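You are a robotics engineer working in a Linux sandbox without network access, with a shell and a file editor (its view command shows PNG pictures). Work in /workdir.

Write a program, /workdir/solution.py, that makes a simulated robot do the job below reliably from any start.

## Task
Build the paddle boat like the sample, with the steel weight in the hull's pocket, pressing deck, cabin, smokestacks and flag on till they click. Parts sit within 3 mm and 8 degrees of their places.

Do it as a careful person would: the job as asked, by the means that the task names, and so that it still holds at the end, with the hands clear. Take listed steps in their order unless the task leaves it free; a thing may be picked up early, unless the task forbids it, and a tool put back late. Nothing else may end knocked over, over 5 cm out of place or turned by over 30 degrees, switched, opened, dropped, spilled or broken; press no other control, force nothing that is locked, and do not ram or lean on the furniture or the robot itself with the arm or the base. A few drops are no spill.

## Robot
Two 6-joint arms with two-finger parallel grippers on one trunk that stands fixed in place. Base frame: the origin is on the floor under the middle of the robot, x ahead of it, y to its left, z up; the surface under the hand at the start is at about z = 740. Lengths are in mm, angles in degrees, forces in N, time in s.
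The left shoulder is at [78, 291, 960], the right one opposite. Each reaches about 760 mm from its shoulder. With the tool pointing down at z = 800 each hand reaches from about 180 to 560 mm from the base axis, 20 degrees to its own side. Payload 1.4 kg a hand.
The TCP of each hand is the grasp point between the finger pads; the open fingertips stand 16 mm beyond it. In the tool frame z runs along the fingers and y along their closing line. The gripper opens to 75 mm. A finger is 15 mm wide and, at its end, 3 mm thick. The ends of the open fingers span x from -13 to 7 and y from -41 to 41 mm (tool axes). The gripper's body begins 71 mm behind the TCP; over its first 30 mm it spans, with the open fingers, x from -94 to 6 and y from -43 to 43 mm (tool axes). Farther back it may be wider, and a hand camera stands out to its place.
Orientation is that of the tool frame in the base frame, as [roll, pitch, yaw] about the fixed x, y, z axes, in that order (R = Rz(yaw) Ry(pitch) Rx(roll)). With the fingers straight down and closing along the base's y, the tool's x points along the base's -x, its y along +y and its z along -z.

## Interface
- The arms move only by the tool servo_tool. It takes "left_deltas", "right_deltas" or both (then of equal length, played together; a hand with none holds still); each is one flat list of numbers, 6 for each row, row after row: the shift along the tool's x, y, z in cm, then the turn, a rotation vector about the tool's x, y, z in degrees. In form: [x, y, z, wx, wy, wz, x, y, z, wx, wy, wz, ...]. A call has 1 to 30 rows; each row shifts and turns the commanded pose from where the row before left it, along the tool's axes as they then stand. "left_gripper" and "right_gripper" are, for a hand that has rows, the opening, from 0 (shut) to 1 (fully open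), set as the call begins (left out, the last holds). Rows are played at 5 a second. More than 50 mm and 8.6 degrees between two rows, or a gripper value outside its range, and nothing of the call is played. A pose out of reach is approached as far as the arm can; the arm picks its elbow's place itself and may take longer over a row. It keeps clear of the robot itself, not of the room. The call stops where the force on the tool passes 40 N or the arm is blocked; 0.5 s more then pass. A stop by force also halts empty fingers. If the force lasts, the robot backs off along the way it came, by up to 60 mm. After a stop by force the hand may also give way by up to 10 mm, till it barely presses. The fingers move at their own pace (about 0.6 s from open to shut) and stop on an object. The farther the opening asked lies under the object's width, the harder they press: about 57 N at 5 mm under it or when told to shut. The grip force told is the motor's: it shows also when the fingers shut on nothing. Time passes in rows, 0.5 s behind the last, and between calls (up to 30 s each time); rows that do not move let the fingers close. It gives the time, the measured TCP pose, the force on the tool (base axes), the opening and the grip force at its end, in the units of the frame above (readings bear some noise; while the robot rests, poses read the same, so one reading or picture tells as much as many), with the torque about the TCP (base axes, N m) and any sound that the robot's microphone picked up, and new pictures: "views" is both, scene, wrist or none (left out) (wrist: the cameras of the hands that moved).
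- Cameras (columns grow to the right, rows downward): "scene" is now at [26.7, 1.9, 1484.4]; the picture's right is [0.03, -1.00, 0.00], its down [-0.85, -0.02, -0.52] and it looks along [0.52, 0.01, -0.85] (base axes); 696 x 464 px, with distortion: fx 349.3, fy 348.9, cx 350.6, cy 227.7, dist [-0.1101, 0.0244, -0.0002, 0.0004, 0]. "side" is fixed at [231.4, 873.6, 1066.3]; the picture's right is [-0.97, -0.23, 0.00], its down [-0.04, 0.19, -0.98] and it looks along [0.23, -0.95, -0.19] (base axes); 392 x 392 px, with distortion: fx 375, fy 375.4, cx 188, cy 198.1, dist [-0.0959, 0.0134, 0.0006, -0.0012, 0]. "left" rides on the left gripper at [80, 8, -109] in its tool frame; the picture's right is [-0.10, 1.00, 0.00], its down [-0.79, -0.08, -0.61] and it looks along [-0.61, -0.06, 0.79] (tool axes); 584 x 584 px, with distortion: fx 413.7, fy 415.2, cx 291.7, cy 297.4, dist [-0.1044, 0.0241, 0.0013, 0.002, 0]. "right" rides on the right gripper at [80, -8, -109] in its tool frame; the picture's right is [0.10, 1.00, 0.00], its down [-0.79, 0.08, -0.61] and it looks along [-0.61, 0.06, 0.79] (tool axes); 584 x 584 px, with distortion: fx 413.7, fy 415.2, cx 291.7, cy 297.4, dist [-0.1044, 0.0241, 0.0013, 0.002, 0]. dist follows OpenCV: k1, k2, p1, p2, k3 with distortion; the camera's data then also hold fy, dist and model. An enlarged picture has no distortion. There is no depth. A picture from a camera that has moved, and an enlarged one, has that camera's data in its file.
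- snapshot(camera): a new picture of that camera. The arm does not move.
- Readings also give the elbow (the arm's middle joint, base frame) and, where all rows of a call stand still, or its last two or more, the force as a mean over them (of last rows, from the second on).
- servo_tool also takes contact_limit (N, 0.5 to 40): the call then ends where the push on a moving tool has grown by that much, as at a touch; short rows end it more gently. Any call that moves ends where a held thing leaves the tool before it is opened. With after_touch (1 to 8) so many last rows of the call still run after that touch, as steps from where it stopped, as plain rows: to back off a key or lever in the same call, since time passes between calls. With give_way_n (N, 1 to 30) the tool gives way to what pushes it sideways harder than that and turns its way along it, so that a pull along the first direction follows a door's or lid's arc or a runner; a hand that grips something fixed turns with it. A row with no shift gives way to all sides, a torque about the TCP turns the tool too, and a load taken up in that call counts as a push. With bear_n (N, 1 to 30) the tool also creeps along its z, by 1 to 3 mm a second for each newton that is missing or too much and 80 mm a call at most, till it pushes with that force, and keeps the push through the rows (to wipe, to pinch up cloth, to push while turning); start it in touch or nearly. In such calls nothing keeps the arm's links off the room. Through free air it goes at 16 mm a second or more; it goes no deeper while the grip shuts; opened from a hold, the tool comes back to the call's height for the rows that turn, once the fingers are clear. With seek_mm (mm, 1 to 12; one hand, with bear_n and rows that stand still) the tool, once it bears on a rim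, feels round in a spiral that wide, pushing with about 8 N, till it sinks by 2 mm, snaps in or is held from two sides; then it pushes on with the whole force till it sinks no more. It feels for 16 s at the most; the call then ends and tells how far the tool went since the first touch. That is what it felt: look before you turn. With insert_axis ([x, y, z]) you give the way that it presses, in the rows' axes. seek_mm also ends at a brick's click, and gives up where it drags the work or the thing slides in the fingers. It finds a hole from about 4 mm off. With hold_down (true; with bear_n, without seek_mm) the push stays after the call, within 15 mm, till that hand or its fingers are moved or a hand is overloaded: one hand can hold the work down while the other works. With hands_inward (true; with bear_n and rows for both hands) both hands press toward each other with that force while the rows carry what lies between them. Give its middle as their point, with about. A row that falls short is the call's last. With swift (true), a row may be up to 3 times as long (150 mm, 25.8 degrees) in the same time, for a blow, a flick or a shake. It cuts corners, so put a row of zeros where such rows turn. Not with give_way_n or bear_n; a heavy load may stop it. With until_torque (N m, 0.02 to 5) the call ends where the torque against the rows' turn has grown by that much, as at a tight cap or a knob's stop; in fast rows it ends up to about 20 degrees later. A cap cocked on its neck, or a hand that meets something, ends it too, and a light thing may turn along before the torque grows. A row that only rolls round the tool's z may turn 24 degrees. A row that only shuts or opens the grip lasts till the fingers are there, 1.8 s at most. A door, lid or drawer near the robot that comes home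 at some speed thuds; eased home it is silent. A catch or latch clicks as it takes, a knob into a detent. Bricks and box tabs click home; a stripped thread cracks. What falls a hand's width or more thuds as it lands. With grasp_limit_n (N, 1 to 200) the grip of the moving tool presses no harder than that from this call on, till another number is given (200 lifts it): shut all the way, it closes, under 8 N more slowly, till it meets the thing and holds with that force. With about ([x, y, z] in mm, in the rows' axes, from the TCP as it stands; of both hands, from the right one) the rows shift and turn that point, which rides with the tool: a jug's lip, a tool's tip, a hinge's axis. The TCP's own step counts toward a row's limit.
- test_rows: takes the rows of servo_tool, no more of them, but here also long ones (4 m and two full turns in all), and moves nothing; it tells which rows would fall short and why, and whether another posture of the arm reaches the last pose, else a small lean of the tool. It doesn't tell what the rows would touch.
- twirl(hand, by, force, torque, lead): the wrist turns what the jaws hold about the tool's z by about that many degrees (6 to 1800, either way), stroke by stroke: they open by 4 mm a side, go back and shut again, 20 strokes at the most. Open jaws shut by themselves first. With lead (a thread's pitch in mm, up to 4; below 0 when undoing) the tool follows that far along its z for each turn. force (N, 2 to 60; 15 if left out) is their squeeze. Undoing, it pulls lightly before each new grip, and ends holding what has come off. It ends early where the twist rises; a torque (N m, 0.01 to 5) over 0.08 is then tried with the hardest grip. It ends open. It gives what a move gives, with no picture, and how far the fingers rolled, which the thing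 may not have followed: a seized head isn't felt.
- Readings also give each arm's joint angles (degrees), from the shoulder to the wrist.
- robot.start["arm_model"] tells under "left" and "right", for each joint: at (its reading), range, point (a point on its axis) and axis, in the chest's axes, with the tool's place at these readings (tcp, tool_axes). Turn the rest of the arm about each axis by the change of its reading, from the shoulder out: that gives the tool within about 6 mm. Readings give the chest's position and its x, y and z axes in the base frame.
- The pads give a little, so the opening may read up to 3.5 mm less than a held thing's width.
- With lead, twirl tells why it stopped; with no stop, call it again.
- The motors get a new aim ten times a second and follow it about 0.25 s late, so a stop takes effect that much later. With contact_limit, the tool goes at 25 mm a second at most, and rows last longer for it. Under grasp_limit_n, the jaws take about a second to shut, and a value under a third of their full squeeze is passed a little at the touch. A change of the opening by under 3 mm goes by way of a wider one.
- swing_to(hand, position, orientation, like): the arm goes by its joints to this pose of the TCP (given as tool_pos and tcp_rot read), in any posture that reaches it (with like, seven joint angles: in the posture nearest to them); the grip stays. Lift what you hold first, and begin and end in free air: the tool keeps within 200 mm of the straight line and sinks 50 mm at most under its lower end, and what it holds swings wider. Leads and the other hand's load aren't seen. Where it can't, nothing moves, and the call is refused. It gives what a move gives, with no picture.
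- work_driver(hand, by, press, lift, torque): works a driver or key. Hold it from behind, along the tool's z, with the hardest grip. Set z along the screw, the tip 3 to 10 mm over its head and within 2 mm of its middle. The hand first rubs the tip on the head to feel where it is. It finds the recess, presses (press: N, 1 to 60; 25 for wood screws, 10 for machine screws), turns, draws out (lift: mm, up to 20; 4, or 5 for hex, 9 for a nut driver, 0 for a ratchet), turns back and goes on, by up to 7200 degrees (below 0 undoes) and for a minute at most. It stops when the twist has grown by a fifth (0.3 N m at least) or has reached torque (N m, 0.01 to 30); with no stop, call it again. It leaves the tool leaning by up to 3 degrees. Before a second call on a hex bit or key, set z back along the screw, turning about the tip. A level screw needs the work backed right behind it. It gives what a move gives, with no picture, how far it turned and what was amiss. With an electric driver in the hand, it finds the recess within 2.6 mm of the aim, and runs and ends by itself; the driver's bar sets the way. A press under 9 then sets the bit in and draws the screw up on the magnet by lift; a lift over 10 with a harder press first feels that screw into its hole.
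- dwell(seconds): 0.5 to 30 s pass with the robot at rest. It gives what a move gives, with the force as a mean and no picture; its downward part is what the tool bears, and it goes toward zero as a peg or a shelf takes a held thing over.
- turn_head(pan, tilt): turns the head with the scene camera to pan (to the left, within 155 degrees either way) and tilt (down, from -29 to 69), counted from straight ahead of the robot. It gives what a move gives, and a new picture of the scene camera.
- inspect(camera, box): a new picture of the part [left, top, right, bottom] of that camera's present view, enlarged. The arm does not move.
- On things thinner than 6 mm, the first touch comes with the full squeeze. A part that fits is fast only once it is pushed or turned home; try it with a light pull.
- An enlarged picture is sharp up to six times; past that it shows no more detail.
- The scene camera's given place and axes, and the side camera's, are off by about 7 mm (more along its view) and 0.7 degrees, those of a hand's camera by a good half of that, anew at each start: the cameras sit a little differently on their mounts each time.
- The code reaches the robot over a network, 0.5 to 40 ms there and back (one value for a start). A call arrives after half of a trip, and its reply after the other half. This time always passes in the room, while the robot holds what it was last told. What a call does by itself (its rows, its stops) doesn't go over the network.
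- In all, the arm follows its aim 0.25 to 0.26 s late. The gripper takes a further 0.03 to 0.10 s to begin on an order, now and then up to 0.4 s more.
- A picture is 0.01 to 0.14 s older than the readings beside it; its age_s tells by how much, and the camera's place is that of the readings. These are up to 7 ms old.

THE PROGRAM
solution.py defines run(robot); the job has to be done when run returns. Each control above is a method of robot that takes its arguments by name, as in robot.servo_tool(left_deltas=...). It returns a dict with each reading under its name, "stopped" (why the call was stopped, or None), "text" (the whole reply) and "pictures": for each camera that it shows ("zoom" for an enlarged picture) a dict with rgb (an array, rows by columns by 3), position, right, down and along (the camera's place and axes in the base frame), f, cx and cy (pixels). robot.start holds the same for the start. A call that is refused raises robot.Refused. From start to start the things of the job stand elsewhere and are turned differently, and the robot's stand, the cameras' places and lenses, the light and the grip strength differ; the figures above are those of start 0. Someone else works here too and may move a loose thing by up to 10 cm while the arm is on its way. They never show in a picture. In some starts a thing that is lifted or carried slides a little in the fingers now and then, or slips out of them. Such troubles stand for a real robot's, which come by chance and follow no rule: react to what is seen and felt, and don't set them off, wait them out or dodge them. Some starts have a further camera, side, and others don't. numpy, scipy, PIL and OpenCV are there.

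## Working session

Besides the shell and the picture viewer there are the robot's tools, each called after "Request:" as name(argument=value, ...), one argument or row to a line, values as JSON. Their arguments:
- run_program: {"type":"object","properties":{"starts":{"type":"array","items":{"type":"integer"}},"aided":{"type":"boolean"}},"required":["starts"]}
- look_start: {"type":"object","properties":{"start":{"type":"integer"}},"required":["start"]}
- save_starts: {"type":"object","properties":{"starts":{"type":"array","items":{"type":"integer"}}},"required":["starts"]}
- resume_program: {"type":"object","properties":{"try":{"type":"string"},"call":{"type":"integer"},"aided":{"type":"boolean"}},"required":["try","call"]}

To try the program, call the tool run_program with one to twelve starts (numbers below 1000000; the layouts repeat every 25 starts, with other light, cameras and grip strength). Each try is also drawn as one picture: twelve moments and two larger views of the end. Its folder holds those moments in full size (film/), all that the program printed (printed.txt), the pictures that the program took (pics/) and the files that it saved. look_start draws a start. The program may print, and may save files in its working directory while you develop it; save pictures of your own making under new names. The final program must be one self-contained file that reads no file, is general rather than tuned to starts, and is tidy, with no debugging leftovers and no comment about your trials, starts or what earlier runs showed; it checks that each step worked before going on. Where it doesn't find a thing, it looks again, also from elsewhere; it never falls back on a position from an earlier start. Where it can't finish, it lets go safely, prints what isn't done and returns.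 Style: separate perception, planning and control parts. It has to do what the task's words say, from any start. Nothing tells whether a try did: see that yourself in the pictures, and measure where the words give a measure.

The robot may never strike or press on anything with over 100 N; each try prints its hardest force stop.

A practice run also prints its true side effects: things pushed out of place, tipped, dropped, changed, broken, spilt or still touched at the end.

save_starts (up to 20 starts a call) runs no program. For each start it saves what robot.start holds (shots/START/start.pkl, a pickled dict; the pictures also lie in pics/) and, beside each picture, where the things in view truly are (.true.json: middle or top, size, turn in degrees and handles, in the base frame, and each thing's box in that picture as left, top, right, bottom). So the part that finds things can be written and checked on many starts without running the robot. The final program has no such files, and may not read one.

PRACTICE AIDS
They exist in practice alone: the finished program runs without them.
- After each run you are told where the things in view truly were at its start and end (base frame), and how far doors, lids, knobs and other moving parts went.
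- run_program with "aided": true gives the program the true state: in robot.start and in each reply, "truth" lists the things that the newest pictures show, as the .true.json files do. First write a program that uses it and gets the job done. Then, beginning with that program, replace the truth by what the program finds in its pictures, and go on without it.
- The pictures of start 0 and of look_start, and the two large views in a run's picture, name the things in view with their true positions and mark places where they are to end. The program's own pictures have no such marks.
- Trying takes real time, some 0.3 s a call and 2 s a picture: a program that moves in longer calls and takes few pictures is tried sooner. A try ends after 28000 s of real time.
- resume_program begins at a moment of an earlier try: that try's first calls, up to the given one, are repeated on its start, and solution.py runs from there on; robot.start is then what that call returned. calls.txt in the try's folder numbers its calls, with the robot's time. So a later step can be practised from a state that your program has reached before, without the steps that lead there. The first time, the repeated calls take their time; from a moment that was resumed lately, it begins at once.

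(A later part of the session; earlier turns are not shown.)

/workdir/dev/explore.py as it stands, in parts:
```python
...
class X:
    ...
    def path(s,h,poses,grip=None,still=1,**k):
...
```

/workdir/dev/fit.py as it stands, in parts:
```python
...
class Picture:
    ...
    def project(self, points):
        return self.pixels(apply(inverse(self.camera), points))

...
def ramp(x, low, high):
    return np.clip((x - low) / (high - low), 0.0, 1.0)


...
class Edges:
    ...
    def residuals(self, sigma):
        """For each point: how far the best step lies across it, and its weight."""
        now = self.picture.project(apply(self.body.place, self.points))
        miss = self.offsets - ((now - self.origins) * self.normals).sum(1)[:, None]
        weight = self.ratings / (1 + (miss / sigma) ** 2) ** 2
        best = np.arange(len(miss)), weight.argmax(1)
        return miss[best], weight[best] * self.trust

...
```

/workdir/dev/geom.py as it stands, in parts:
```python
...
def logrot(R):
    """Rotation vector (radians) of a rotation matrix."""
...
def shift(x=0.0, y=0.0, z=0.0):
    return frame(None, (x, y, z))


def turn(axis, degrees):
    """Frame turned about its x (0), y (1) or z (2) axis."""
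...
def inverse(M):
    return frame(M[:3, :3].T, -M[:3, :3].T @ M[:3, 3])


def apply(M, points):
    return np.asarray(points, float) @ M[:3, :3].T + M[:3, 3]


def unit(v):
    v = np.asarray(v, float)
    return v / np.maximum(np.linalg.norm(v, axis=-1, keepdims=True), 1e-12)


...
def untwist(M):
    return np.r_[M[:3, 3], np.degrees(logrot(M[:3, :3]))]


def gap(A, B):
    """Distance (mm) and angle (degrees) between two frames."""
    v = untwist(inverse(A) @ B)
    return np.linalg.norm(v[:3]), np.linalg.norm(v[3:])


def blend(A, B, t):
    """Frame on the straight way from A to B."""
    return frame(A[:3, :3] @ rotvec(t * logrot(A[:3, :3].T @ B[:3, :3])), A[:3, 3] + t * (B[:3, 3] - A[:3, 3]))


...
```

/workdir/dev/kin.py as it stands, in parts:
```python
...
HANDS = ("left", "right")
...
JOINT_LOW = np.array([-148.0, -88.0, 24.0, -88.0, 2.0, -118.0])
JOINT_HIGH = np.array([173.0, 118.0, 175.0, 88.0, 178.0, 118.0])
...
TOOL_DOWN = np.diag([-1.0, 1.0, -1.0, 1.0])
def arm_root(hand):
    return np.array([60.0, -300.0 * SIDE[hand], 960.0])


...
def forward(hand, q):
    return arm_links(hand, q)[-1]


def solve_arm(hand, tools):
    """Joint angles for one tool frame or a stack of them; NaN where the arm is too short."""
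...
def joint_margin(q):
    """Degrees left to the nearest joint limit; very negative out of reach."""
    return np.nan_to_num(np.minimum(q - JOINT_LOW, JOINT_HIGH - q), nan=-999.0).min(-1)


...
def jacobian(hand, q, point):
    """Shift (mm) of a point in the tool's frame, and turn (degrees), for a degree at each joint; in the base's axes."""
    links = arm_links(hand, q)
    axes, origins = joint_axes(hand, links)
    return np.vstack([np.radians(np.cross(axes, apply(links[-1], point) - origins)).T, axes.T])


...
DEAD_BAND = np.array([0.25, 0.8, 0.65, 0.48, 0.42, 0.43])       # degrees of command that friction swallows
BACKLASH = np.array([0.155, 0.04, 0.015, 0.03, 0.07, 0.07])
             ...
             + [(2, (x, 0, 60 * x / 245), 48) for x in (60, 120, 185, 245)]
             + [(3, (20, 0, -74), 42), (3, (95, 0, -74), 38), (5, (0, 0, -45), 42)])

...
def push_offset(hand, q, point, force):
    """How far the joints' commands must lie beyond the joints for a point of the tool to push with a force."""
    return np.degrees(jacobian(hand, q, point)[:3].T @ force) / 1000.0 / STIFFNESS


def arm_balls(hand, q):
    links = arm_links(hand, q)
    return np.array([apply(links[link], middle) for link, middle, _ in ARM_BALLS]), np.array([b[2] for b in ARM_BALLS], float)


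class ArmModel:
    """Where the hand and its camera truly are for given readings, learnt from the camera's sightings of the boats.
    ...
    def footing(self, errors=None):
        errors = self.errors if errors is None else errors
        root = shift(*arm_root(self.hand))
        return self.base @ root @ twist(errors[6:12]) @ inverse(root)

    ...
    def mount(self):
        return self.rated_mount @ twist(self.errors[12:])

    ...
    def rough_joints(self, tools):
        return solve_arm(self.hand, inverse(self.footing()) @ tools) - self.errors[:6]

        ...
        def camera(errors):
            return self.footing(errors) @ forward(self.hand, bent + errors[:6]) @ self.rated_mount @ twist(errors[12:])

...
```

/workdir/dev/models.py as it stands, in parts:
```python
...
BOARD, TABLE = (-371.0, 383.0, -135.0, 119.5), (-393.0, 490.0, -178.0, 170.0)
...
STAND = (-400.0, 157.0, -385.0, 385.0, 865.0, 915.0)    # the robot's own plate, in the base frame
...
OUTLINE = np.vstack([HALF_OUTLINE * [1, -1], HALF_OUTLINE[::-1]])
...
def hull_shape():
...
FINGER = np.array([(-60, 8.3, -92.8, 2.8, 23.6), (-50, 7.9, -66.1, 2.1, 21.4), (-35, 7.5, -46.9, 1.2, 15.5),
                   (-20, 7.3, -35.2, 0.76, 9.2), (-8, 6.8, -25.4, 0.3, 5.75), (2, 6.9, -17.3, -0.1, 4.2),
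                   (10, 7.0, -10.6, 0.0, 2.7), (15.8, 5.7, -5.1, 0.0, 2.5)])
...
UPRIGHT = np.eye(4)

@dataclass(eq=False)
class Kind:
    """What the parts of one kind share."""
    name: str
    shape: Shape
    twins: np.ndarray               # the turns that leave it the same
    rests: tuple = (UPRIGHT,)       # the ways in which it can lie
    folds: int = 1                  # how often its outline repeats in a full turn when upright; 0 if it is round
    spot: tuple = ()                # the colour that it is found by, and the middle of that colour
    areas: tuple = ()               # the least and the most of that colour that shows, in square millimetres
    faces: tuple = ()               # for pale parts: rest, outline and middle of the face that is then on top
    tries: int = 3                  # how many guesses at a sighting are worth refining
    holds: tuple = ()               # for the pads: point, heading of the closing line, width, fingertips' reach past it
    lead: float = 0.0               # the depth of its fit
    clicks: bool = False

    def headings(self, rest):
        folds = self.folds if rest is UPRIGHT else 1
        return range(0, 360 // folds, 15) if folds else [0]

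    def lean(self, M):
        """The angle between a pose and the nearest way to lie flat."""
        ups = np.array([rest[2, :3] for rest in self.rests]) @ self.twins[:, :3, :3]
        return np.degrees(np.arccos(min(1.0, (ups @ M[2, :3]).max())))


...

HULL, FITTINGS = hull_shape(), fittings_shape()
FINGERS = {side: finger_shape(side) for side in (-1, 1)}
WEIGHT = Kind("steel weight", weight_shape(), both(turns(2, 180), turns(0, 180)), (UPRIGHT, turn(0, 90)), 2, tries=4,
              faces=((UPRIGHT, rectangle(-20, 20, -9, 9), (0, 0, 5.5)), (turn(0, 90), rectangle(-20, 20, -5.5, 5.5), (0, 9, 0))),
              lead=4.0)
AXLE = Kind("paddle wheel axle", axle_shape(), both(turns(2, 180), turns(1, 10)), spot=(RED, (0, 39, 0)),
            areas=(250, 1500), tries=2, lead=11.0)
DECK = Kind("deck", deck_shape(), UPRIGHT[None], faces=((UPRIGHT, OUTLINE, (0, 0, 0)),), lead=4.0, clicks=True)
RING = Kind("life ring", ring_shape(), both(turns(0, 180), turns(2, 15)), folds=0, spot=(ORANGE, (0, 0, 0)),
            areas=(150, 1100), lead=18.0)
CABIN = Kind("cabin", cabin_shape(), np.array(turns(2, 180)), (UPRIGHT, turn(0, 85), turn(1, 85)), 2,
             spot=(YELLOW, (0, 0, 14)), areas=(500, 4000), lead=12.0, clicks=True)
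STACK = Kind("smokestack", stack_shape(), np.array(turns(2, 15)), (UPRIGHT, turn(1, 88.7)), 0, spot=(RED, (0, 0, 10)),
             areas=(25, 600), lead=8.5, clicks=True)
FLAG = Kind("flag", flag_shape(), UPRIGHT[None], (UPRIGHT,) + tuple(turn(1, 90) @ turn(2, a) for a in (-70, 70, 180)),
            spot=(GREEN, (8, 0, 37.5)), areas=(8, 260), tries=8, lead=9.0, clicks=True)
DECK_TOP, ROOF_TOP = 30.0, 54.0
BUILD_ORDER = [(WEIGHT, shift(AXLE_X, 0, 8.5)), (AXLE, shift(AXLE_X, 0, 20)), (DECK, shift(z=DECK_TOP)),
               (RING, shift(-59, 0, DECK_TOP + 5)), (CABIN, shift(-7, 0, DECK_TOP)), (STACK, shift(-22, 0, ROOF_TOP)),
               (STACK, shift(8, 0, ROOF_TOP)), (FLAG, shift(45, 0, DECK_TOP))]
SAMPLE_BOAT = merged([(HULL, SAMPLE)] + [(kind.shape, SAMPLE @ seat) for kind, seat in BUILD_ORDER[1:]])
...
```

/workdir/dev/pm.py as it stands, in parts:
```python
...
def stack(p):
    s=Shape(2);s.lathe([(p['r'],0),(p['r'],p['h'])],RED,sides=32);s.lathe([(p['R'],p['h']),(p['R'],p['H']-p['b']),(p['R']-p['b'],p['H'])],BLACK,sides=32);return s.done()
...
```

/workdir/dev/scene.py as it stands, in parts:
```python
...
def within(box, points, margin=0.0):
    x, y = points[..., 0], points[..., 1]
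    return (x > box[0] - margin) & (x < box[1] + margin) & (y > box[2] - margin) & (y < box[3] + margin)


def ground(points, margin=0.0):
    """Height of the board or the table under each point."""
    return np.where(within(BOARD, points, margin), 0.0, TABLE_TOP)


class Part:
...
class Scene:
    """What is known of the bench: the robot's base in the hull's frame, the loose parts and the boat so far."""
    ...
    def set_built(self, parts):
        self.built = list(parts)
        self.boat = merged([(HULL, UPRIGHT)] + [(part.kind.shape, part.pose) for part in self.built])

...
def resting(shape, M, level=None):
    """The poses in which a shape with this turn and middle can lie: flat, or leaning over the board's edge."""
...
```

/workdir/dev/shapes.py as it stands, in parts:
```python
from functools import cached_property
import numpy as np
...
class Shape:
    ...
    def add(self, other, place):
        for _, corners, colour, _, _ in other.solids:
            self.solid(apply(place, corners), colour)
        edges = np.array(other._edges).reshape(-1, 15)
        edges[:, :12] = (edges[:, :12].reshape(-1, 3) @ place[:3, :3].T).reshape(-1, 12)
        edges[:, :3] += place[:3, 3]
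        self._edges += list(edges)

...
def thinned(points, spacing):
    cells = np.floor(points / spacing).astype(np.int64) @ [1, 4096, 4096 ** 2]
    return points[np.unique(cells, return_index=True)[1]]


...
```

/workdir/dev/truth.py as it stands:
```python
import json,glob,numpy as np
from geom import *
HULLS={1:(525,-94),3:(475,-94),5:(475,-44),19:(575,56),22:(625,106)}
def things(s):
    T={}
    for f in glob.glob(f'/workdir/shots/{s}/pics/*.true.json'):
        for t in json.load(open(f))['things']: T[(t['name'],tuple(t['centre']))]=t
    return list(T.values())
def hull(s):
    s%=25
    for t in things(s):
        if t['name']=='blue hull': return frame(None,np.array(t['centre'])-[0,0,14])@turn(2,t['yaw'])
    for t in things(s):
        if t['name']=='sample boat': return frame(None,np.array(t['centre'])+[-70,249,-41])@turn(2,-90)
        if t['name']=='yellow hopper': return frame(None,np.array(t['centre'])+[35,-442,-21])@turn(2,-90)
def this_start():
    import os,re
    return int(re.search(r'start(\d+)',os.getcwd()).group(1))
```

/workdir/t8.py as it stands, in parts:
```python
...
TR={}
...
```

```bash
cd /workdir && cat > dev/arm.py <<'E'
from kin import *
from devlog import *  # dev


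class Setback(Exception):
    """A step did not go as planned."""


class Rig:
    """The robot's controls, its newest readings and the clicks heard so far."""

    def __init__(self, robot):
        self.robot, self.clicks = robot, 0
        self.arms = {hand: Arm(self, hand, robot.start) for hand in HANDS}

    def call(self, control, **arguments):
        try:
            reply = getattr(self.robot, control)(**arguments)
        except self.robot.Refused as refusal:
            raise Setback(f"{control} was refused: {refusal}")
        log_reply(control, reply)  # dev
        if "left_tool_pos" in reply:
            for arm in self.arms.values():
                arm.read(reply)
        self.clicks += "click" in reply["text"].lower()
        return reply


def read_pose(reading, hand):
    roll, pitch, yaw = reading[hand + "_tcp_rot"]
    return shift(*reading[hand + "_tool_pos"]) @ turn(2, yaw) @ turn(1, pitch) @ turn(0, roll)


class Arm:
    """Moves one soft arm by its joints. Poses are true ones in the hull's frame, once the arm has its model."""

    def __init__(self, rig, hand, reading):
        self.rig, self.hand = rig, hand
        self.model, self.bias = None, np.eye(4)
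        self.q, self.slack = None, np.zeros(6)
        self.read(reading)
        self.command = self.q.copy()
        self.bands = {1: DEAD_BAND.copy(), -1: DEAD_BAND.copy()}
        self.held = None

    def read(self, reading):
        told = np.delete(reading[self.hand + "_joint angles"], 2)
        q = solve_arm(self.hand, read_pose(reading, self.hand))
        q = q if np.abs(q - told).max() < 2.0 else told
        if self.q is not None:
            self.slack = np.clip(self.slack + q - self.q, -BACKLASH, BACKLASH)
        self.q, self.opening = q, reading[self.hand + "_opening"]
        self.force = np.array(reading[self.hand + "_contact_force"])

    @property
    def angles(self):
        """The joints beyond their backlash."""
        return self.q - self.slack

    @property
    def tool(self):
        return self.bias @ self.model.tool(self.angles)

    def joints(self, tool):
        q = self.model.joints(inverse(self.bias) @ tool)
        if joint_margin(q) < -3.0:
            raise Setback("a pose is out of reach")
        return q

    def send(self, commands, opening=None, rest=1):
        """Plays joint commands as rows, and then rows that stand still."""
        rows, reached = [], []
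        last = self.command
        for q in list(commands) + list(commands[-1:]) * rest:
            q = np.clip(q, JOINT_LOW - [0, 0, 6, 0, 0, 0], JOINT_HIGH)
            far, turned = gap(forward(self.hand, last), forward(self.hand, q))
            steps = np.linspace(last, q, 2 + int(max(far / 42.0, turned / 7.8)))
            for a, b in zip(steps, steps[1:]):
                rows.append(untwist(inverse(forward(self.hand, a)) @ forward(self.hand, b)) * [0.1, 0.1, 0.1, 1, 1, 1])
                reached.append(b)
            last = q
        for k in range(0, len(rows), 30):
            arguments = {self.hand + "_deltas": np.ravel(rows[k:k + 30]).tolist()}
            if opening is not None:
                arguments[self.hand + "_gripper"] = float(np.clip(opening / 75.0, 0, 1))
            reply = self.rig.call("servo_tool", **arguments)
            self.command = reached[k:k + 30][-1]
            if reply["stopped"] or "out of reach" in reply["text"]:
                self.command = self.q.copy()
                raise Setback(reply["stopped"] or "a row was out of reach")

    def lead(self, directions):
        """What friction takes from the command of joints that turn these ways."""
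        return np.where(directions > 0, self.bands[1], self.bands[-1]) * directions

    def follow(self, legs, pace=35.0, opening=None, rest=1):
        """Goes along legs, each a list of joint angles, easing in and out of each; pace is in mm a row."""
        commands, last, directions = [], self.angles, np.zeros(6)
        for leg in legs:
            way = np.array([last] + list(leg))
            tools = [forward(self.hand, q) for q in way]
            lengths = [max(*np.array(gap(a, b)) / [pace, min(6.5, pace / 3.0)], 1e-6) for a, b in zip(tools, tools[1:])]
            along = np.r_[0, np.cumsum(np.maximum(lengths, np.abs(np.diff(way, axis=0)).max(1) / 7.0))]
            count = int(np.ceil(along[-1] + 1.2 * min(along[-1], 1.0)))
            speeds = np.minimum(1.0, 0.35 * np.minimum(np.arange(count) + 1, count - np.arange(count)))
            for s in np.cumsum(speeds) / speeds.sum() * along[-1]:
                q = np.array([np.interp(s, along, column) for column in way.T])
                moving = (np.abs(q - last) > 0.04) | ((directions == 0) & (np.abs(way[-1] - way[0]) > 0.08))
                directions = np.where(moving, np.sign(q - last), directions)
                commands.append(q + BACKLASH * directions + self.lead(directions))
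                last = q
        start = self.q
        self.send(commands, opening, rest)
        self.note_friction(np.where(np.abs(self.q - start) > 0.3, directions, 0))

    def note_friction(self, directions):
        lag = (self.command - self.q) * directions
        for way, band in self.bands.items():
            usual = (directions == way) & (np.abs(lag - band) < 0.5)
            band[usual] += 0.25 * (lag - band)[usual]

    def straight(self, start, goal):
        """Joint angles along the straight line between two tool poses."""
        count = 1 + int(max(np.array(gap(start, goal)) / [10.0, 4.0]))
        return [self.joints(blend(start, goal, t)) for t in np.linspace(0, 1, count + 1)[1:]]

    def line(self, goal, pace=10.0, opening=None):
        self.follow([self.straight(self.tool, goal)], pace, opening)

    def miss(self, goal, point=(0, 0, 0)):
        """What is left to a goal: the shift of a point in the tool's frame, and the turn; in the hull's axes."""
        tool = self.tool
        return np.r_[apply(goal, point) - apply(tool, point), np.degrees(logrot(goal[:3, :3] @ tool[:3, :3].T))]

    def settle(self, goal, point=(0, 0, 0), tolerance=0.5, tries=7):
        """Nudges the joints through their friction till a point of the tool is at its goal; returns what is left."""
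        weights = np.array([1, 1, 0.5, 0.6, 0.6, 0.6])
        extra = np.zeros(6)
        for attempt in range(tries + 1):
            miss = self.miss(goal, point)
            if attempt == tries or (np.linalg.norm((miss * weights)[:3]) < tolerance and np.linalg.norm(miss[3:]) < 1.2):
                log("  settle", attempt, miss)  # dev
                return miss
            J = np.kron(np.eye(2), self.model.footing()[:3, :3]) @ jacobian(self.hand, self.q, point)
            step = best_nudge(J * weights[:, None], miss * weights)
            directions = np.sign(step)
            step += np.abs(directions) * (BACKLASH * directions - self.slack)
            wanted = self.q + step + 0.8 * self.lead(directions) + extra * directions
            further = (wanted - self.command) * directions > 0.03
            start = self.q
            self.send([np.where(directions == 0, self.q + 0.5 * (self.command - self.q),
                                np.where(further, wanted, self.command + step))])
            extra = np.where(np.abs(self.q - start) < 0.4 * np.abs(step), extra + 0.06, 0.0)

    def push(self, force, point, goal=None):
        """Makes a point of the tool push with a force (hull's axes), from where it is or toward a goal nearby."""
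        q = self.q if goal is None else self.joints(goal) + self.slack
        offset = push_offset(self.hand, q, point, self.model.footing()[:3, :3].T @ np.asarray(force, float))
        target = q + offset
        count = 1 + int(np.abs(target - self.command).max() / 2.5)
        self.send(list(np.linspace(self.command, target, count + 1)[1:]))

    def grip(self, opening):
        self.send([self.command], opening, rest=0)


JOINT_SETS = [[j for j in range(6) if mask >> j & 1] for mask in range(1, 64)]


def best_nudge(J, miss):
    """The small step of a few joints that is expected to leave the least, given that each joint moves jerkily."""
    jerk = (np.array([0.05, 0.08, 0.08, 0.06, 0.06, 0.06]) * np.linalg.norm(J, axis=0)) ** 2
    best = (np.inf, None)
    for joints in JOINT_SETS:
        step = np.zeros(6)
        step[joints] = np.linalg.solve(J[:, joints].T @ J[:, joints] + 0.05 * np.eye(len(joints)), J[:, joints].T @ miss)
        left = ((miss - J @ step) ** 2).sum() + jerk[joints].sum() + 0.02 * ((J * step) ** 2).sum()
        if left < best[0]:
            best = (left, step)
    return best[1]
E
cat > dev/plan.py <<'E'
from scene import *
from arm import *

STANDOFF = 45.0         # how far behind its grasp a hand stops to look
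HOVER = 20.0            # how far over the start of its fit a part is brought
PRESS_FORCE = 32.0
PARKED = np.array([0.0, -20.0, 80.0, 80.0, 90.0, 0.0])
WALLS = np.array([498.0, 170.0])
NEXT_KIT = (((-800, -140, -20), (-400, 170, 70)), ((-560, 25, 0), (-408, 110, 255)))
OWN_BODY = ((STAND[::2], STAND[1::2]), ((-80, -70, 900), (75, 70, 1560)))
GRIPPER_BOXES = (((-97, -48, -150), (11, 48, -60)), ((0, -16, -160), (95, 16, -118)))
CAMERA_BALL = (np.array([89.0, 0.0, -121.0]), 26.0)


@dataclass(eq=False)
class Grip:
    pose: np.ndarray    # the tool in the part's frame
    width: float
    cost: float
    firm: bool          # fit for setting the part in its place


@lru_cache(maxsize=None)
def grips(kind):
    """Every way to hold a kind of part, with the pads' patch of contact centred on the hold."""
    x, z = np.meshgrid(np.arange(-26, 7.1, 0.5), np.arange(-8, 15.9, 0.5))
    on_pad = (x <= np.interp(z, FINGER[:, 0], FINGER[:, 1])) & (x >= np.interp(z, FINGER[:, 0], FINGER[:, 2]))
    pad = np.c_[x[on_pad], 0 * x[on_pad], z[on_pad]]
    found = []
    for hold in kind.holds:
        for tilt in range(-40, 60, 5):
            leaning = turn(1, -tilt) @ TOOL_DOWN
            points = apply(leaning, pad)
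            rise = hold.tips - points[:, 2].min()
            patch = points[(points[:, 2] + rise > hold.band[0]) & (points[:, 2] + rise < hold.band[1])]
            pose = shift(-patch[:, 0].mean(), 0, rise) @ leaning
            cost = hold.cost + (tilt / 32.0) ** 2 + 0.02 * max(0, -tilt)
            found += [Grip(shift(hold.x) @ turn(2, way) @ pose, hold.width, cost, hold.firm) for way in hold.headings]
    return found


def box_gap(points, low, high):
    beyond = np.maximum(np.asarray(low) - points, points - np.asarray(high))
    return np.linalg.norm(np.maximum(beyond, 0), axis=-1) + np.minimum(beyond.max(-1), 0)


def box_points(low, high):
    return np.stack(np.meshgrid(*np.linspace(low, high, 3).T), -1).reshape(-1, 3)


def gripper_gap(points, opening):
    """The least distance of points, given in the tool's frame, from the fingers, the gripper's body and its camera."""
    x, y, z = points[:, 0], np.abs(points[:, 1]) - opening / 2, points[:, 2]
    front, back, inner, outer = (np.interp(z, FINGER[:, 0], FINGER[:, k]) for k in range(1, 5))
    beyond = np.array([np.maximum(x - front, 0.78 * (back - x)), np.maximum(inner - y, y - outer), np.maximum(z - 15.8, -62 - z)])
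    least = (np.sqrt((np.maximum(beyond, 0) ** 2).sum(0)) + np.minimum(beyond.max(0), 0)).min(initial=99.0)
    behind = points[z < -35]
    gaps = [box_gap(behind, *box) for box in GRIPPER_BOXES] + [np.linalg.norm(behind - CAMERA_BALL[0], axis=1) - CAMERA_BALL[1]]
    return min(least, np.min(gaps, initial=99.0) - 2.0)


@lru_cache(maxsize=None)
def gripper_balls(opening):
    """Points on the gripper's outside, in the tool's frame, with the room that each needs."""
    z = np.r_[15.8:-20:-3.0, -20:-61:-10.0]
    front, back, inner, outer = (np.interp(z, FINGER[:, 0], FINGER[:, k]) for k in range(1, 5))
    fingers = np.vstack([np.c_[x, side * (opening / 2 + y), z]
                         for x in (front, (front + back) / 2, back) for y in (inner, outer) for side in (-1, 1)])
    body = np.vstack([box_points(*box) for box in GRIPPER_BOXES])
    return np.vstack([fingers, body, CAMERA_BALL[0]]), np.r_[np.zeros(len(fingers)), np.full(len(body), 2.0), CAMERA_BALL[1] + 2.0]


SAMPLE_SKIN = thinned(SAMPLE_BOAT.skin, 3.0)


class Space:
    """Tells how much room an arm has among the things of a scene."""

    def __init__(self, scene, arms, without=None):
        self.base = scene.base
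        cloud = np.vstack([scene.boat.skin, SAMPLE_SKIN, FITTINGS.skin])
        self.cloud = np.vstack([cloud[cloud[:, 2] > 2.5]]
                               + [apply(part.pose, part.kind.shape.skin) for part in scene.loose if part is not without])
        self.other_arm = {hand: arm_balls(other, PARKED) for hand, other in zip(HANDS, HANDS[::-1])}

    def around(self, points, radii):
        """Room from the walls, the next kit and the robot's own body."""
        own = apply(inverse(self.base), points)
        gaps = ([(WALLS - points[:, :2]).min(1)] + [box_gap(points, *box) for box in NEXT_KIT]
                + [box_gap(own, *box) for box in OWN_BODY])
        return (np.min(gaps, axis=0) - radii).min()

    def room(self, arm, q, tool, opening, part=None, carried=None):
        """The least gap of the arm at these joints; also from a further part, and that of a carried one."""
        points, radii = gripper_balls(round(opening))
        near = self.cloud[np.abs(self.cloud[:, 0] - tool[0, 3]) < 190]
        if part is not None:
            near = np.vstack([near, apply(part.pose, part.kind.shape.skin)])
        near = apply(inverse(tool), near)
        least = gripper_gap(near[(np.abs(near[:, 1]) < 80) & (near[:, 2] < 35)], opening)
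        if carried is not None:
            shape = carried.kind.shape
            least = min(least, box_gap(apply(inverse(carried.pose), near), shape.low, shape.high).min(initial=99.0))
            corners = apply(carried.pose, box_points(shape.low, shape.high))
            points, radii = np.vstack([points, corners]), np.r_[radii, np.zeros(len(corners))]
        points = apply(tool, points)
        least = min(least, (points[:, 2] - radii - ground(points, 2.0 + radii)).min(), self.around(points, radii) - 2.0)
        balls, sizes = (a[2:] for a in arm_balls(arm.hand, q))
        others, other_sizes = self.other_arm[arm.hand]
        apart = np.linalg.norm(balls[:, None] - others, axis=2) - sizes[:, None] - other_sizes
        balls = apply(self.base, balls)
        return min(least, self.around(balls, sizes), apart.min() - 30.0, (balls[:, 2] - sizes).min() - 40.0)

    def clear(self, arm, way, opening, carried, margin=12.0):
        """Whether a way through these joint angles keeps its margin, which may shrink toward its ends."""
        steps = [way[0]]
        for a, b in zip(way, way[1:]):
            far, turned = gap(forward(arm.hand, a), forward(arm.hand, b))
            steps += list(np.linspace(a, b, 2 + int(max(far / 14.0, turned / 5.0, np.abs(b - a).max() / 4.0)))[1:])
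        tools = [arm.model.footing() @ forward(arm.hand, q + arm.model.errors[:6]) for q in steps]
        along = np.r_[0, np.cumsum([sum(gap(a, b)) for a, b in zip(tools, tools[1:])])]

        def room(k):
            return self.room(arm, steps[k], tools[k], opening, carried=carried)

        needed = np.minimum(room(0) - 1.5 + 0.15 * along, room(-1) - 1.5 + 0.15 * (along[-1] - along))
        order = np.argsort(np.arange(len(steps)) * 0.618 % 1)
        return all(room(k) >= min(margin, needed[k]) for k in order)

    def route(self, arm, goal, opening, carried=None):
        """Legs of joint angles from where the arm is to a goal: as low as the things between allow."""
        start = arm.angles

        def raised(q, up, back):
            tool = arm.model.tool(q)
            inward = unit((apply(self.base, arm_root(arm.hand)) - tool[:3, 3]) * [1, 1, 0])
            return arm.model.rough_joints(shift(*(back * inward + [0, 0, up])) @ tool)

        heights = [arm.model.tool(q)[2, 3] for q in (start, goal)]
        ways = [[start, goal]]
        for back in (0, 40, 110):
            for level in min(heights) + np.array([0, 20, 40, 65, 95, 130, 180]):
                over = [raised(q, max(0, level - z), back) for q, z in zip((start, goal), heights)]
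                ways.append([start, *over, goal])
        for q in (start, goal):
            ways += [[start, raised(start, up, back), np.r_[q[0], PARKED[1:]], raised(goal, up, back), goal]
                     for up, back in ((60, 0), (100, 60))]
        for way in ways:
            way = [way[0]] + [b for a, b in zip(way, way[1:]) if not np.abs(b - a).max() < 0.7]
            if joint_margin(np.array(way[1:-1] or [PARKED])).min() > 1.0 and self.clear(arm, way, opening, carried):
                return [list(np.linspace(a, b, 9)[1:]) for a, b in zip(way, way[1:])] or [[goal]]
        raise Setback("there is no free way")


def posture_costs(arm, tools, rise):
    """How awkward it is to hold each tool pose, the standoff behind it and a pose above it; infinite out of reach."""
    q = np.array([arm.model.rough_joints(M) for M in (tools, tools @ shift(z=-STANDOFF), shift(z=rise) @ tools)])
    margin, elbow = joint_margin(q).min(0), np.nan_to_num(q[..., 2]).min(0)
    cost = (0.6 * ramp(margin, 14.0, 2.0) + 1.2 * ramp(elbow, 65.0, 25.0) + np.nan_to_num(q[0, ..., 5] / 170.0) ** 2
            + np.nan_to_num((q[0, ..., 4] - 90.0) / 60.0) ** 2)
    return np.where(margin > 2.0, cost, np.inf)


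@dataclass(eq=False)
class Stop:
    """One end of a transfer: the part's pose, turned so that the grip applies, and the opening that has room there."""
    cost: float
    pose: np.ndarray
    opening: float


@dataclass(eq=False)
class Transfer:
    cost: float
    arm: Arm
    grip: Grip
    pick: Stop
    drop: Stop
    final: bool


class Planner:
    """Chooses the hand and the grip for one part, with a stop on the board between two grips where one won't do."""

    def __init__(self, scene, arms, part):
        self.scene, self.arms, self.part, self.kind = scene, arms, part, part.kind
        self.space = Space(scene, arms, without=part)
        self.grips = grips(self.kind)
        self.stops = {}

    def costs(self, arm, pose, seated=False):
        """Posture costs for every grip and every twin of a pose."""
        tools = pose @ self.kind.twins[None] @ np.array([grip.pose for grip in self.grips])[:, None]
        costs = posture_costs(arm, tools, HOVER + self.kind.lead if seated else 30.0)
        costs += np.where(tools[..., 2, 2] > -0.5, np.inf, (np.degrees(np.arccos(-np.clip(tools[..., 2, 2], -1, 1))) / 60.0) ** 2)
        if seated:
            costs[[not grip.firm for grip in self.grips]] = np.inf
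        return costs

    def stop(self, arm, grip, pose, costs, seated=False):
        """The best twin of a pose for a grip, with the room around the hand taken into account."""
        key = (arm.hand, id(grip), pose.tobytes())
        if key not in self.stops:
            best = Stop(np.inf, pose, 0.0)
            for k in np.argsort(costs)[:14]:
                if costs[k] < best.cost:
                    stop = self.rate(arm, grip, pose @ self.kind.twins[k], seated)
                    best = min(best, Stop(stop.cost + costs[k], stop.pose, stop.opening), key=lambda s: s.cost)
            self.stops[key] = best
        return self.stops[key]

    def rate(self, arm, grip, pose, seated):
        tool, part = pose @ grip.pose, Part(self.kind, pose)
        q = arm.model.rough_joints(tool)
        best = Stop(np.inf, pose, 0.0)
        if joint_margin(q) < 0 or (seated and self.kind.clicks and not can_press(arm, q)):
            return best
        lifted = shift(z=12.0) @ tool
        shut = min(self.space.room(arm, q, tool, grip.width), self.space.room(arm, q, lifted, grip.width))
        for spare in (24.0, 16.0, 10.0, 7.0) if shut > 1.2 else ():
            opening = min(75.0, grip.width + spare)
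            cost = 0.9 * ramp(opening - grip.width, 20.0, 6.0) * (0.6 if seated else 1.5)
            if cost >= best.cost:
                break
            rooms = [shut]
            for back in (0.0, 8.0, 20.0, STANDOFF):
                if min(rooms) > 1.2:
                    away = tool @ shift(z=-back)
                    rooms.append(self.space.room(arm, arm.model.rough_joints(away), away, opening, part))
            if min(rooms) > 1.2:
                cost += 2.0 * ramp(min(rooms), 2.4, 1.2) + 1.5 * ramp(min(rooms[2:]), 5.0, 2.0) + ramp(rooms[-1], 14.0, 2.0)
                best = min(best, Stop(cost, pose, opening), key=lambda s: s.cost)
        return best

    def between(self, start, end, seated, limit=np.inf):
        """The cheapest single transfer from one pose to another, if one costs less than the limit."""
        options = []
        for arm in self.arms:
            picks, drops = self.costs(arm, start), self.costs(arm, end, seated)
            options += [(grip.cost + pick.min() + drop.min(), arm, grip, pick, drop)
                        for grip, pick, drop in zip(self.grips, picks, drops)]
        best = None
        for least, arm, grip, picks, drops in sorted(options, key=lambda option: option[0]):
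            if least >= limit:
                break
            known, other = ((end, drops, True), (start, picks, False)) if seated else ((start, picks, False), (end, drops, False))
            first = self.stop(arm, grip, *known)
            if grip.cost + first.cost + other[1].min() < limit:
                second = self.stop(arm, grip, *other)
                if grip.cost + first.cost + second.cost < limit:
                    limit = grip.cost + first.cost + second.cost
                    best = Transfer(limit, arm, grip, *((second, first) if seated else (first, second)), seated)
        return best

    def free_poses(self):
        """Upright poses on open stretches of the board."""
        shape = self.kind.shape
        poses = []
        for x in np.arange(-240.0, 230.0, 45.0):
            for y in (-100.0, -75.0, -40.0, 0.0, 45.0):
                near = self.space.cloud[np.linalg.norm(self.space.cloud[:, :2] - [x, y], axis=1) < shape.radius + 30]
                for yaw in range(0, 360 // self.kind.folds, 30) if self.kind.folds else [0]:
                    pose = shift(x, y, -shape.low[2]) @ turn(2, yaw)
                    if (within(BOARD, apply(pose, shape.vertices), -4.0).all()
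                            and box_gap(apply(inverse(pose), near * [1, 1, 0]), shape.low, shape.high).min(initial=99.0) > 22):
                        poses.append(pose)
        return poses

    def transfer(self, seat):
        """The next transfer of the part on its way to a seat."""
        start = self.part.pose
        best = self.between(start, seat, True)
        limit = np.inf if best is None else best.cost - REGRASP_COST
        if limit < 1.5:
            return best
        own = np.array([grip.cost for grip in self.grips])

        def open_grips(arm, pose, seated):
            costs = self.costs(arm, pose, seated)
            return own + [self.stop(arm, grip, pose, row, seated).cost for grip, row in zip(self.grips, costs)]

        picks, drops = ([open_grips(arm, *end) for arm in self.arms] for end in ((start, False), (seat, True)))
        options = []
        for pose in self.free_poses():
            there = [self.costs(arm, pose).min(1) for arm in self.arms]
            way = (np.linalg.norm(pose[:2, 3] - start[:2, 3]) + np.linalg.norm(pose[:2, 3] - seat[:2, 3])) / 1500.0
            options.append((np.min(np.add(picks, there)) + np.min(np.add(drops, there)) + way, way, pose))
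        for least, way, pose in sorted(options, key=lambda option: option[0])[:30]:
            second = least < limit and self.between(pose, seat, True, limit - way)
            first = second and self.between(start, pose, False, limit - way - second.cost)
            if first:
                best, limit = first, first.cost + second.cost + way - 0.3
        if best is None:
            raise Setback(f"no grip reaches the {self.kind.name}")
        return best


REGRASP_COST = 1.5


def can_press(arm, q):
    return joint_margin(q + push_offset(arm.hand, q, (0, 0, 8), np.array([0, 0, -PRESS_FORCE]))) > -4.0


def viewpoints(space, arm, target, distance):
    """Joint angles from which the hand's camera has a target in clear view, with the camera's direction; best first."""
    outward = target - apply(space.base, arm_root(arm.hand))
    bearing = np.degrees(np.arctan2(outward[1], outward[0]))
    aim = apply(arm.model.mount, distance * unit([0, -0.27, 1]))
    found = []
    for tilt in range(-10, 51, 15):
        for roll in range(-90, 91, 30):
            for further in (0, 70, 160):
                R = turn(2, bearing) @ turn(1, -tilt) @ turn(2, roll) @ TOOL_DOWN
                ray = unit(R[:3, :3] @ (aim - arm.model.mount[:3, 3]))
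                tool = shift(*(target - apply(R, aim) - further * ray)) @ R
                q = arm.model.rough_joints(tool)
                if joint_margin(q) > 6 and ray[2] < -0.4 and space.room(arm, q, tool, 75.0) > 15:
                    found.append((further / 80.0 + (roll / 120.0) ** 2 + 3 * (1 + ray[2]), q, ray))
                    break
    return [(q, ray) for _, q, ray in sorted(found, key=lambda view: view[0])]
E
python - <<'E'
s=open('/workdir/dev/models.py').read()
s=s.replace('''@dataclass(eq=False)
class Kind:''','''@dataclass
class Hold:
    """A place on a part for the two pads."""
    headings: tuple     # of the closing line, from the part's y
    width: float
    band: tuple         # the heights between which the pads touch
    tips: float         # the height that the fingertips reach down to
    x: float = 0.0
    cost: float = 0.0
    firm: bool = True   # false where the hold only serves to move the part to a better place


@dataclass(eq=False)
class Kind:''').replace("holds: tuple = ()               # for the pads: point, heading of the closing line, width, fingertips' reach past it","holds: tuple = ()")
s=s.replace("              lead=4.0)","""              holds=(Hold((0,), 18, (-5.5, 5.5), -2.5), Hold((90,), 40, (-5.5, 5.5), 0.7, cost=0.5),
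                     Hold((90,), 40, (-5.5, 5.5), -3.0, cost=0.3)), lead=4.0)""")
s=s.replace("areas=(250, 1500), tries=2, lead=11.0)","areas=(250, 1500), tries=2, holds=(Hold((90,), 6, (-1, 1), -3.8),), lead=11.0)")
s=s.replace("faces=((UPRIGHT, OUTLINE, (0, 0, 0)),), lead=4.0, clicks=True)","""faces=((UPRIGHT, OUTLINE, (0, 0, 0)),),
            holds=(Hold((0, 180), 28, (0, 11), 2.6, -7), Hold((90, 270), 44, (0, 11), 2.6, -7),
                   Hold(ALL_ROUND, 8, (0, 16), 3.0, -59, 2.5, False)), lead=4.0, clicks=True)""")
s=s.replace("areas=(150, 1100), lead=18.0)","areas=(150, 1100), holds=(Hold((0,), 28, (-3, 3), -2.4),), lead=18.0)")
s=s.replace("areas=(500, 4000), lead=12.0, clicks=True)","""areas=(500, 4000),
             holds=(Hold((0,), 40, (21, 24), 11.0), Hold((90,), 56, (21, 24), 13.0, cost=0.3),
                    Hold(ALL_ROUND, 8, (24, 30), 26.0, 15, 2.5, False)), lead=12.0, clicks=True)""")
s=s.replace("areas=(25, 600), lead=8.5, clicks=True)","areas=(25, 600), holds=(Hold((0,), 19, (0, 27), 9.0), Hold((0,), 19, (0, 27), 16.0, cost=0.4)), lead=8.5, clicks=True)")
s=s.replace("tries=8, lead=9.0, clicks=True)","tries=8, holds=(Hold(ALL_ROUND, 16, (0, 15), 3.0),), lead=9.0, clicks=True)")
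s=s.replace("HULL, FITTINGS = hull_shape()","ALL_ROUND = tuple(range(0, 360, 15))\nHULL, FITTINGS = hull_shape()")
open('/workdir/dev/models.py','w').write(s)
s=open('/workdir/dev/shapes.py').read()
s=s.replace("from functools import cached_property","from functools import cached_property, lru_cache")
open('/workdir/dev/shapes.py','w').write(s)
s=open('/workdir/dev/kin.py').read()
s=s.replace("(3, (95, 0, -74), 38)","(3, (95, 0, -74), 34)")
open('/workdir/dev/kin.py','w').write(s)
E
cat > dev/devlog.py <<'E'
import numpy as np, cv2, pickle, time, os, re
np.set_printoptions(precision=1,suppress=True,linewidth=220)
DEV=dict(t=0.0,calls=0,truth=None,n=0,f=None,extra='')
def log(*a):
    s='%3d %5.0f '%(DEV['calls'],DEV['t'])+' '.join('%.2f'%x if isinstance(x,float) else str(x) for x in a)
    if os.path.basename(os.getcwd())=='workdir': print(s); return
    with open('log.txt','a') as f: f.write(s+'\n')
def log_reply(control,r):
    DEV['calls']+=1; DEV['t']=r.get('time_s',DEV['t'])
    if r.get('truth'): DEV['truth']=r['truth']
    extra=[l for l in r['text'].split('\n') if l and not any(l.startswith(p) for p in('left_','right_','time_s','chest','head pan','left joints','right joints','stops so far'))]
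    if extra and control not in('inspect',): log('>>',' / '.join(extra)[:400])
def log_picture(tag,picture,matches,rot=True):
    from geom import apply
    DEV['n']+=1
    if os.path.basename(os.getcwd())=='workdir': return
    im=np.ascontiguousarray(picture.rgb[...,::-1]).copy()
    for m in matches:
        u=picture.project(apply(m.body.place,m.points)); w=m.residuals(1.5)[1] if hasattr(m,'ratings') else np.ones(len(u))
        for p,ww in zip(u,w): cv2.circle(im,tuple(int(v) for v in np.round(p*16)),14,(0,200,0) if ww>.1 else (255,0,255),-1,cv2.LINE_AA,4)
    cv2.imwrite('o%03d_%s.jpg'%(DEV['calls'],tag.replace(' ','_')),im[::-1,::-1] if rot else im)
def dump(tag,obj):
    if os.path.basename(os.getcwd())!='workdir': pickle.dump(obj,open('d%03d_%s.pkl'%(DEV['calls'],tag.replace(' ','_')),'wb'))
E
cat > t11.py <<'E'
import sys;sys.path.insert(0,'/workdir/dev')
from plan import *
import truth,time,re
exec(open('t8.py').read().split('import truth,glob,time,re')[1].split('import os')[0])
class A: pass
def scene_of(L):
    T=truth.hull(L);sc=Scene(inverse(T));arms=[]
    for h in HANDS:
        a=A();a.hand=h;a.model=ArmModel(h,sc.base,np.eye(4));a.model.errors[:]=0;arms.append(a)
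    for name,c,yaw,tilt in TR[L]:
        for kind in (WEIGHT,AXLE,DECK,RING,CABIN,STACK,FLAG):
            if name.endswith(kind.name):
                rest=kind.rests[1] if 80<tilt<100 and kind is not AXLE else UPRIGHT
                M=inverse(T)@shift(*c)@turn(2,yaw)@rest@shift(*-kind.shape.centre)
                ps=resting(kind.shape,M);want=0 if kind is AXLE or tilt>80 else tilt
                P=min(ps,key=lambda P:abs(apply(P,kind.shape.centre)[2]-(c[2]-752))+.3*abs(kind.lean(P)-want)*(kind is not AXLE))
                sc.loose.append(Part(kind,P))
    return sc,arms
def tilt_of(M): return np.degrees(np.arccos(-M[2,2]))
if __name__=='__main__':
  for L in map(int,sys.argv[1:]):
    sc,arms=scene_of(L);out=[];t0=time.time()
    for kind,seat in BUILD_ORDER:
        ps=[p for p in sc.loose if p.kind is kind]
        if not ps: out.append(kind.name[-4:]+' none');sc.set_built(sc.built+[Part(kind,seat)]);continue
        part=ps[0];s=kind.name[-4:]
        for i in range(3):
            try: t=Planner(sc,arms,part).transfer(seat)
            except Setback: s+=' FAIL';break
            s+=' %s%.1f(%.0f>%.0f w%.0f)'%(t.arm.hand[0].upper(),t.cost,tilt_of(t.pick.pose@t.grip.pose),tilt_of(t.drop.pose@t.grip.pose),t.grip.width);part.pose=t.drop.pose
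            if t.final:break
        out.append(s);sc.loose.remove(part);sc.set_built(sc.built+[Part(kind,seat)])
    print(L,'%.0fs'%(time.time()-t0),' | '.join(out),flush=True)
E
python t11.py 0 22 15 19
```

```text
0 6s ight L0.7(5>5 w18) | axle L1.1(10>10 w6) | deck L3.1(40>40 w44) | ring L0.5(5>5 w28) | abin L0.6(10>10 w40) | tack L0.3(10>10 w19) | tack R1.2(25>25 w19) | flag R1.3(5>5 w16)
22 29s ight L4.5(35>35 w40) | axle L3.5(36>35 w6) | deck L5.6(40>40 w8) L3.0(35>35 w44) | ring L4.4(45>45 w28) | abin L8.6(50>50 w8) L3.5(35>35 w56) | tack L2.7(40>40 w19) | tack R5.2(50>50 w19) | flag R0.8(10>10 w16) R5.0(45>45 w16)
15 9s ight R7.4(45>45 w40) | axle R1.0(0>0 w6) | deck R5.6(45>45 w44) R1.3(0>0 w44) | ring R0.6(0>0 w28) | abin R9.0(55>55 w8) R0.1(5>5 w40) | tack R0.1(5>5 w19) | tack R0.1(0>0 w19) | flag R0.5(0>0 w16)
19 18s ight L3.3(25>25 w40) | axle L2.7(27>25 w6) | deck L2.0(25>25 w44) L2.8(25>25 w44) | ring R0.6(10>10 w28) L1.8(30>30 w28) | abin L2.5(25>25 w56) | tack FAIL | tack L4.0(40>40 w19) | flag R4.3(45>45 w16)
```

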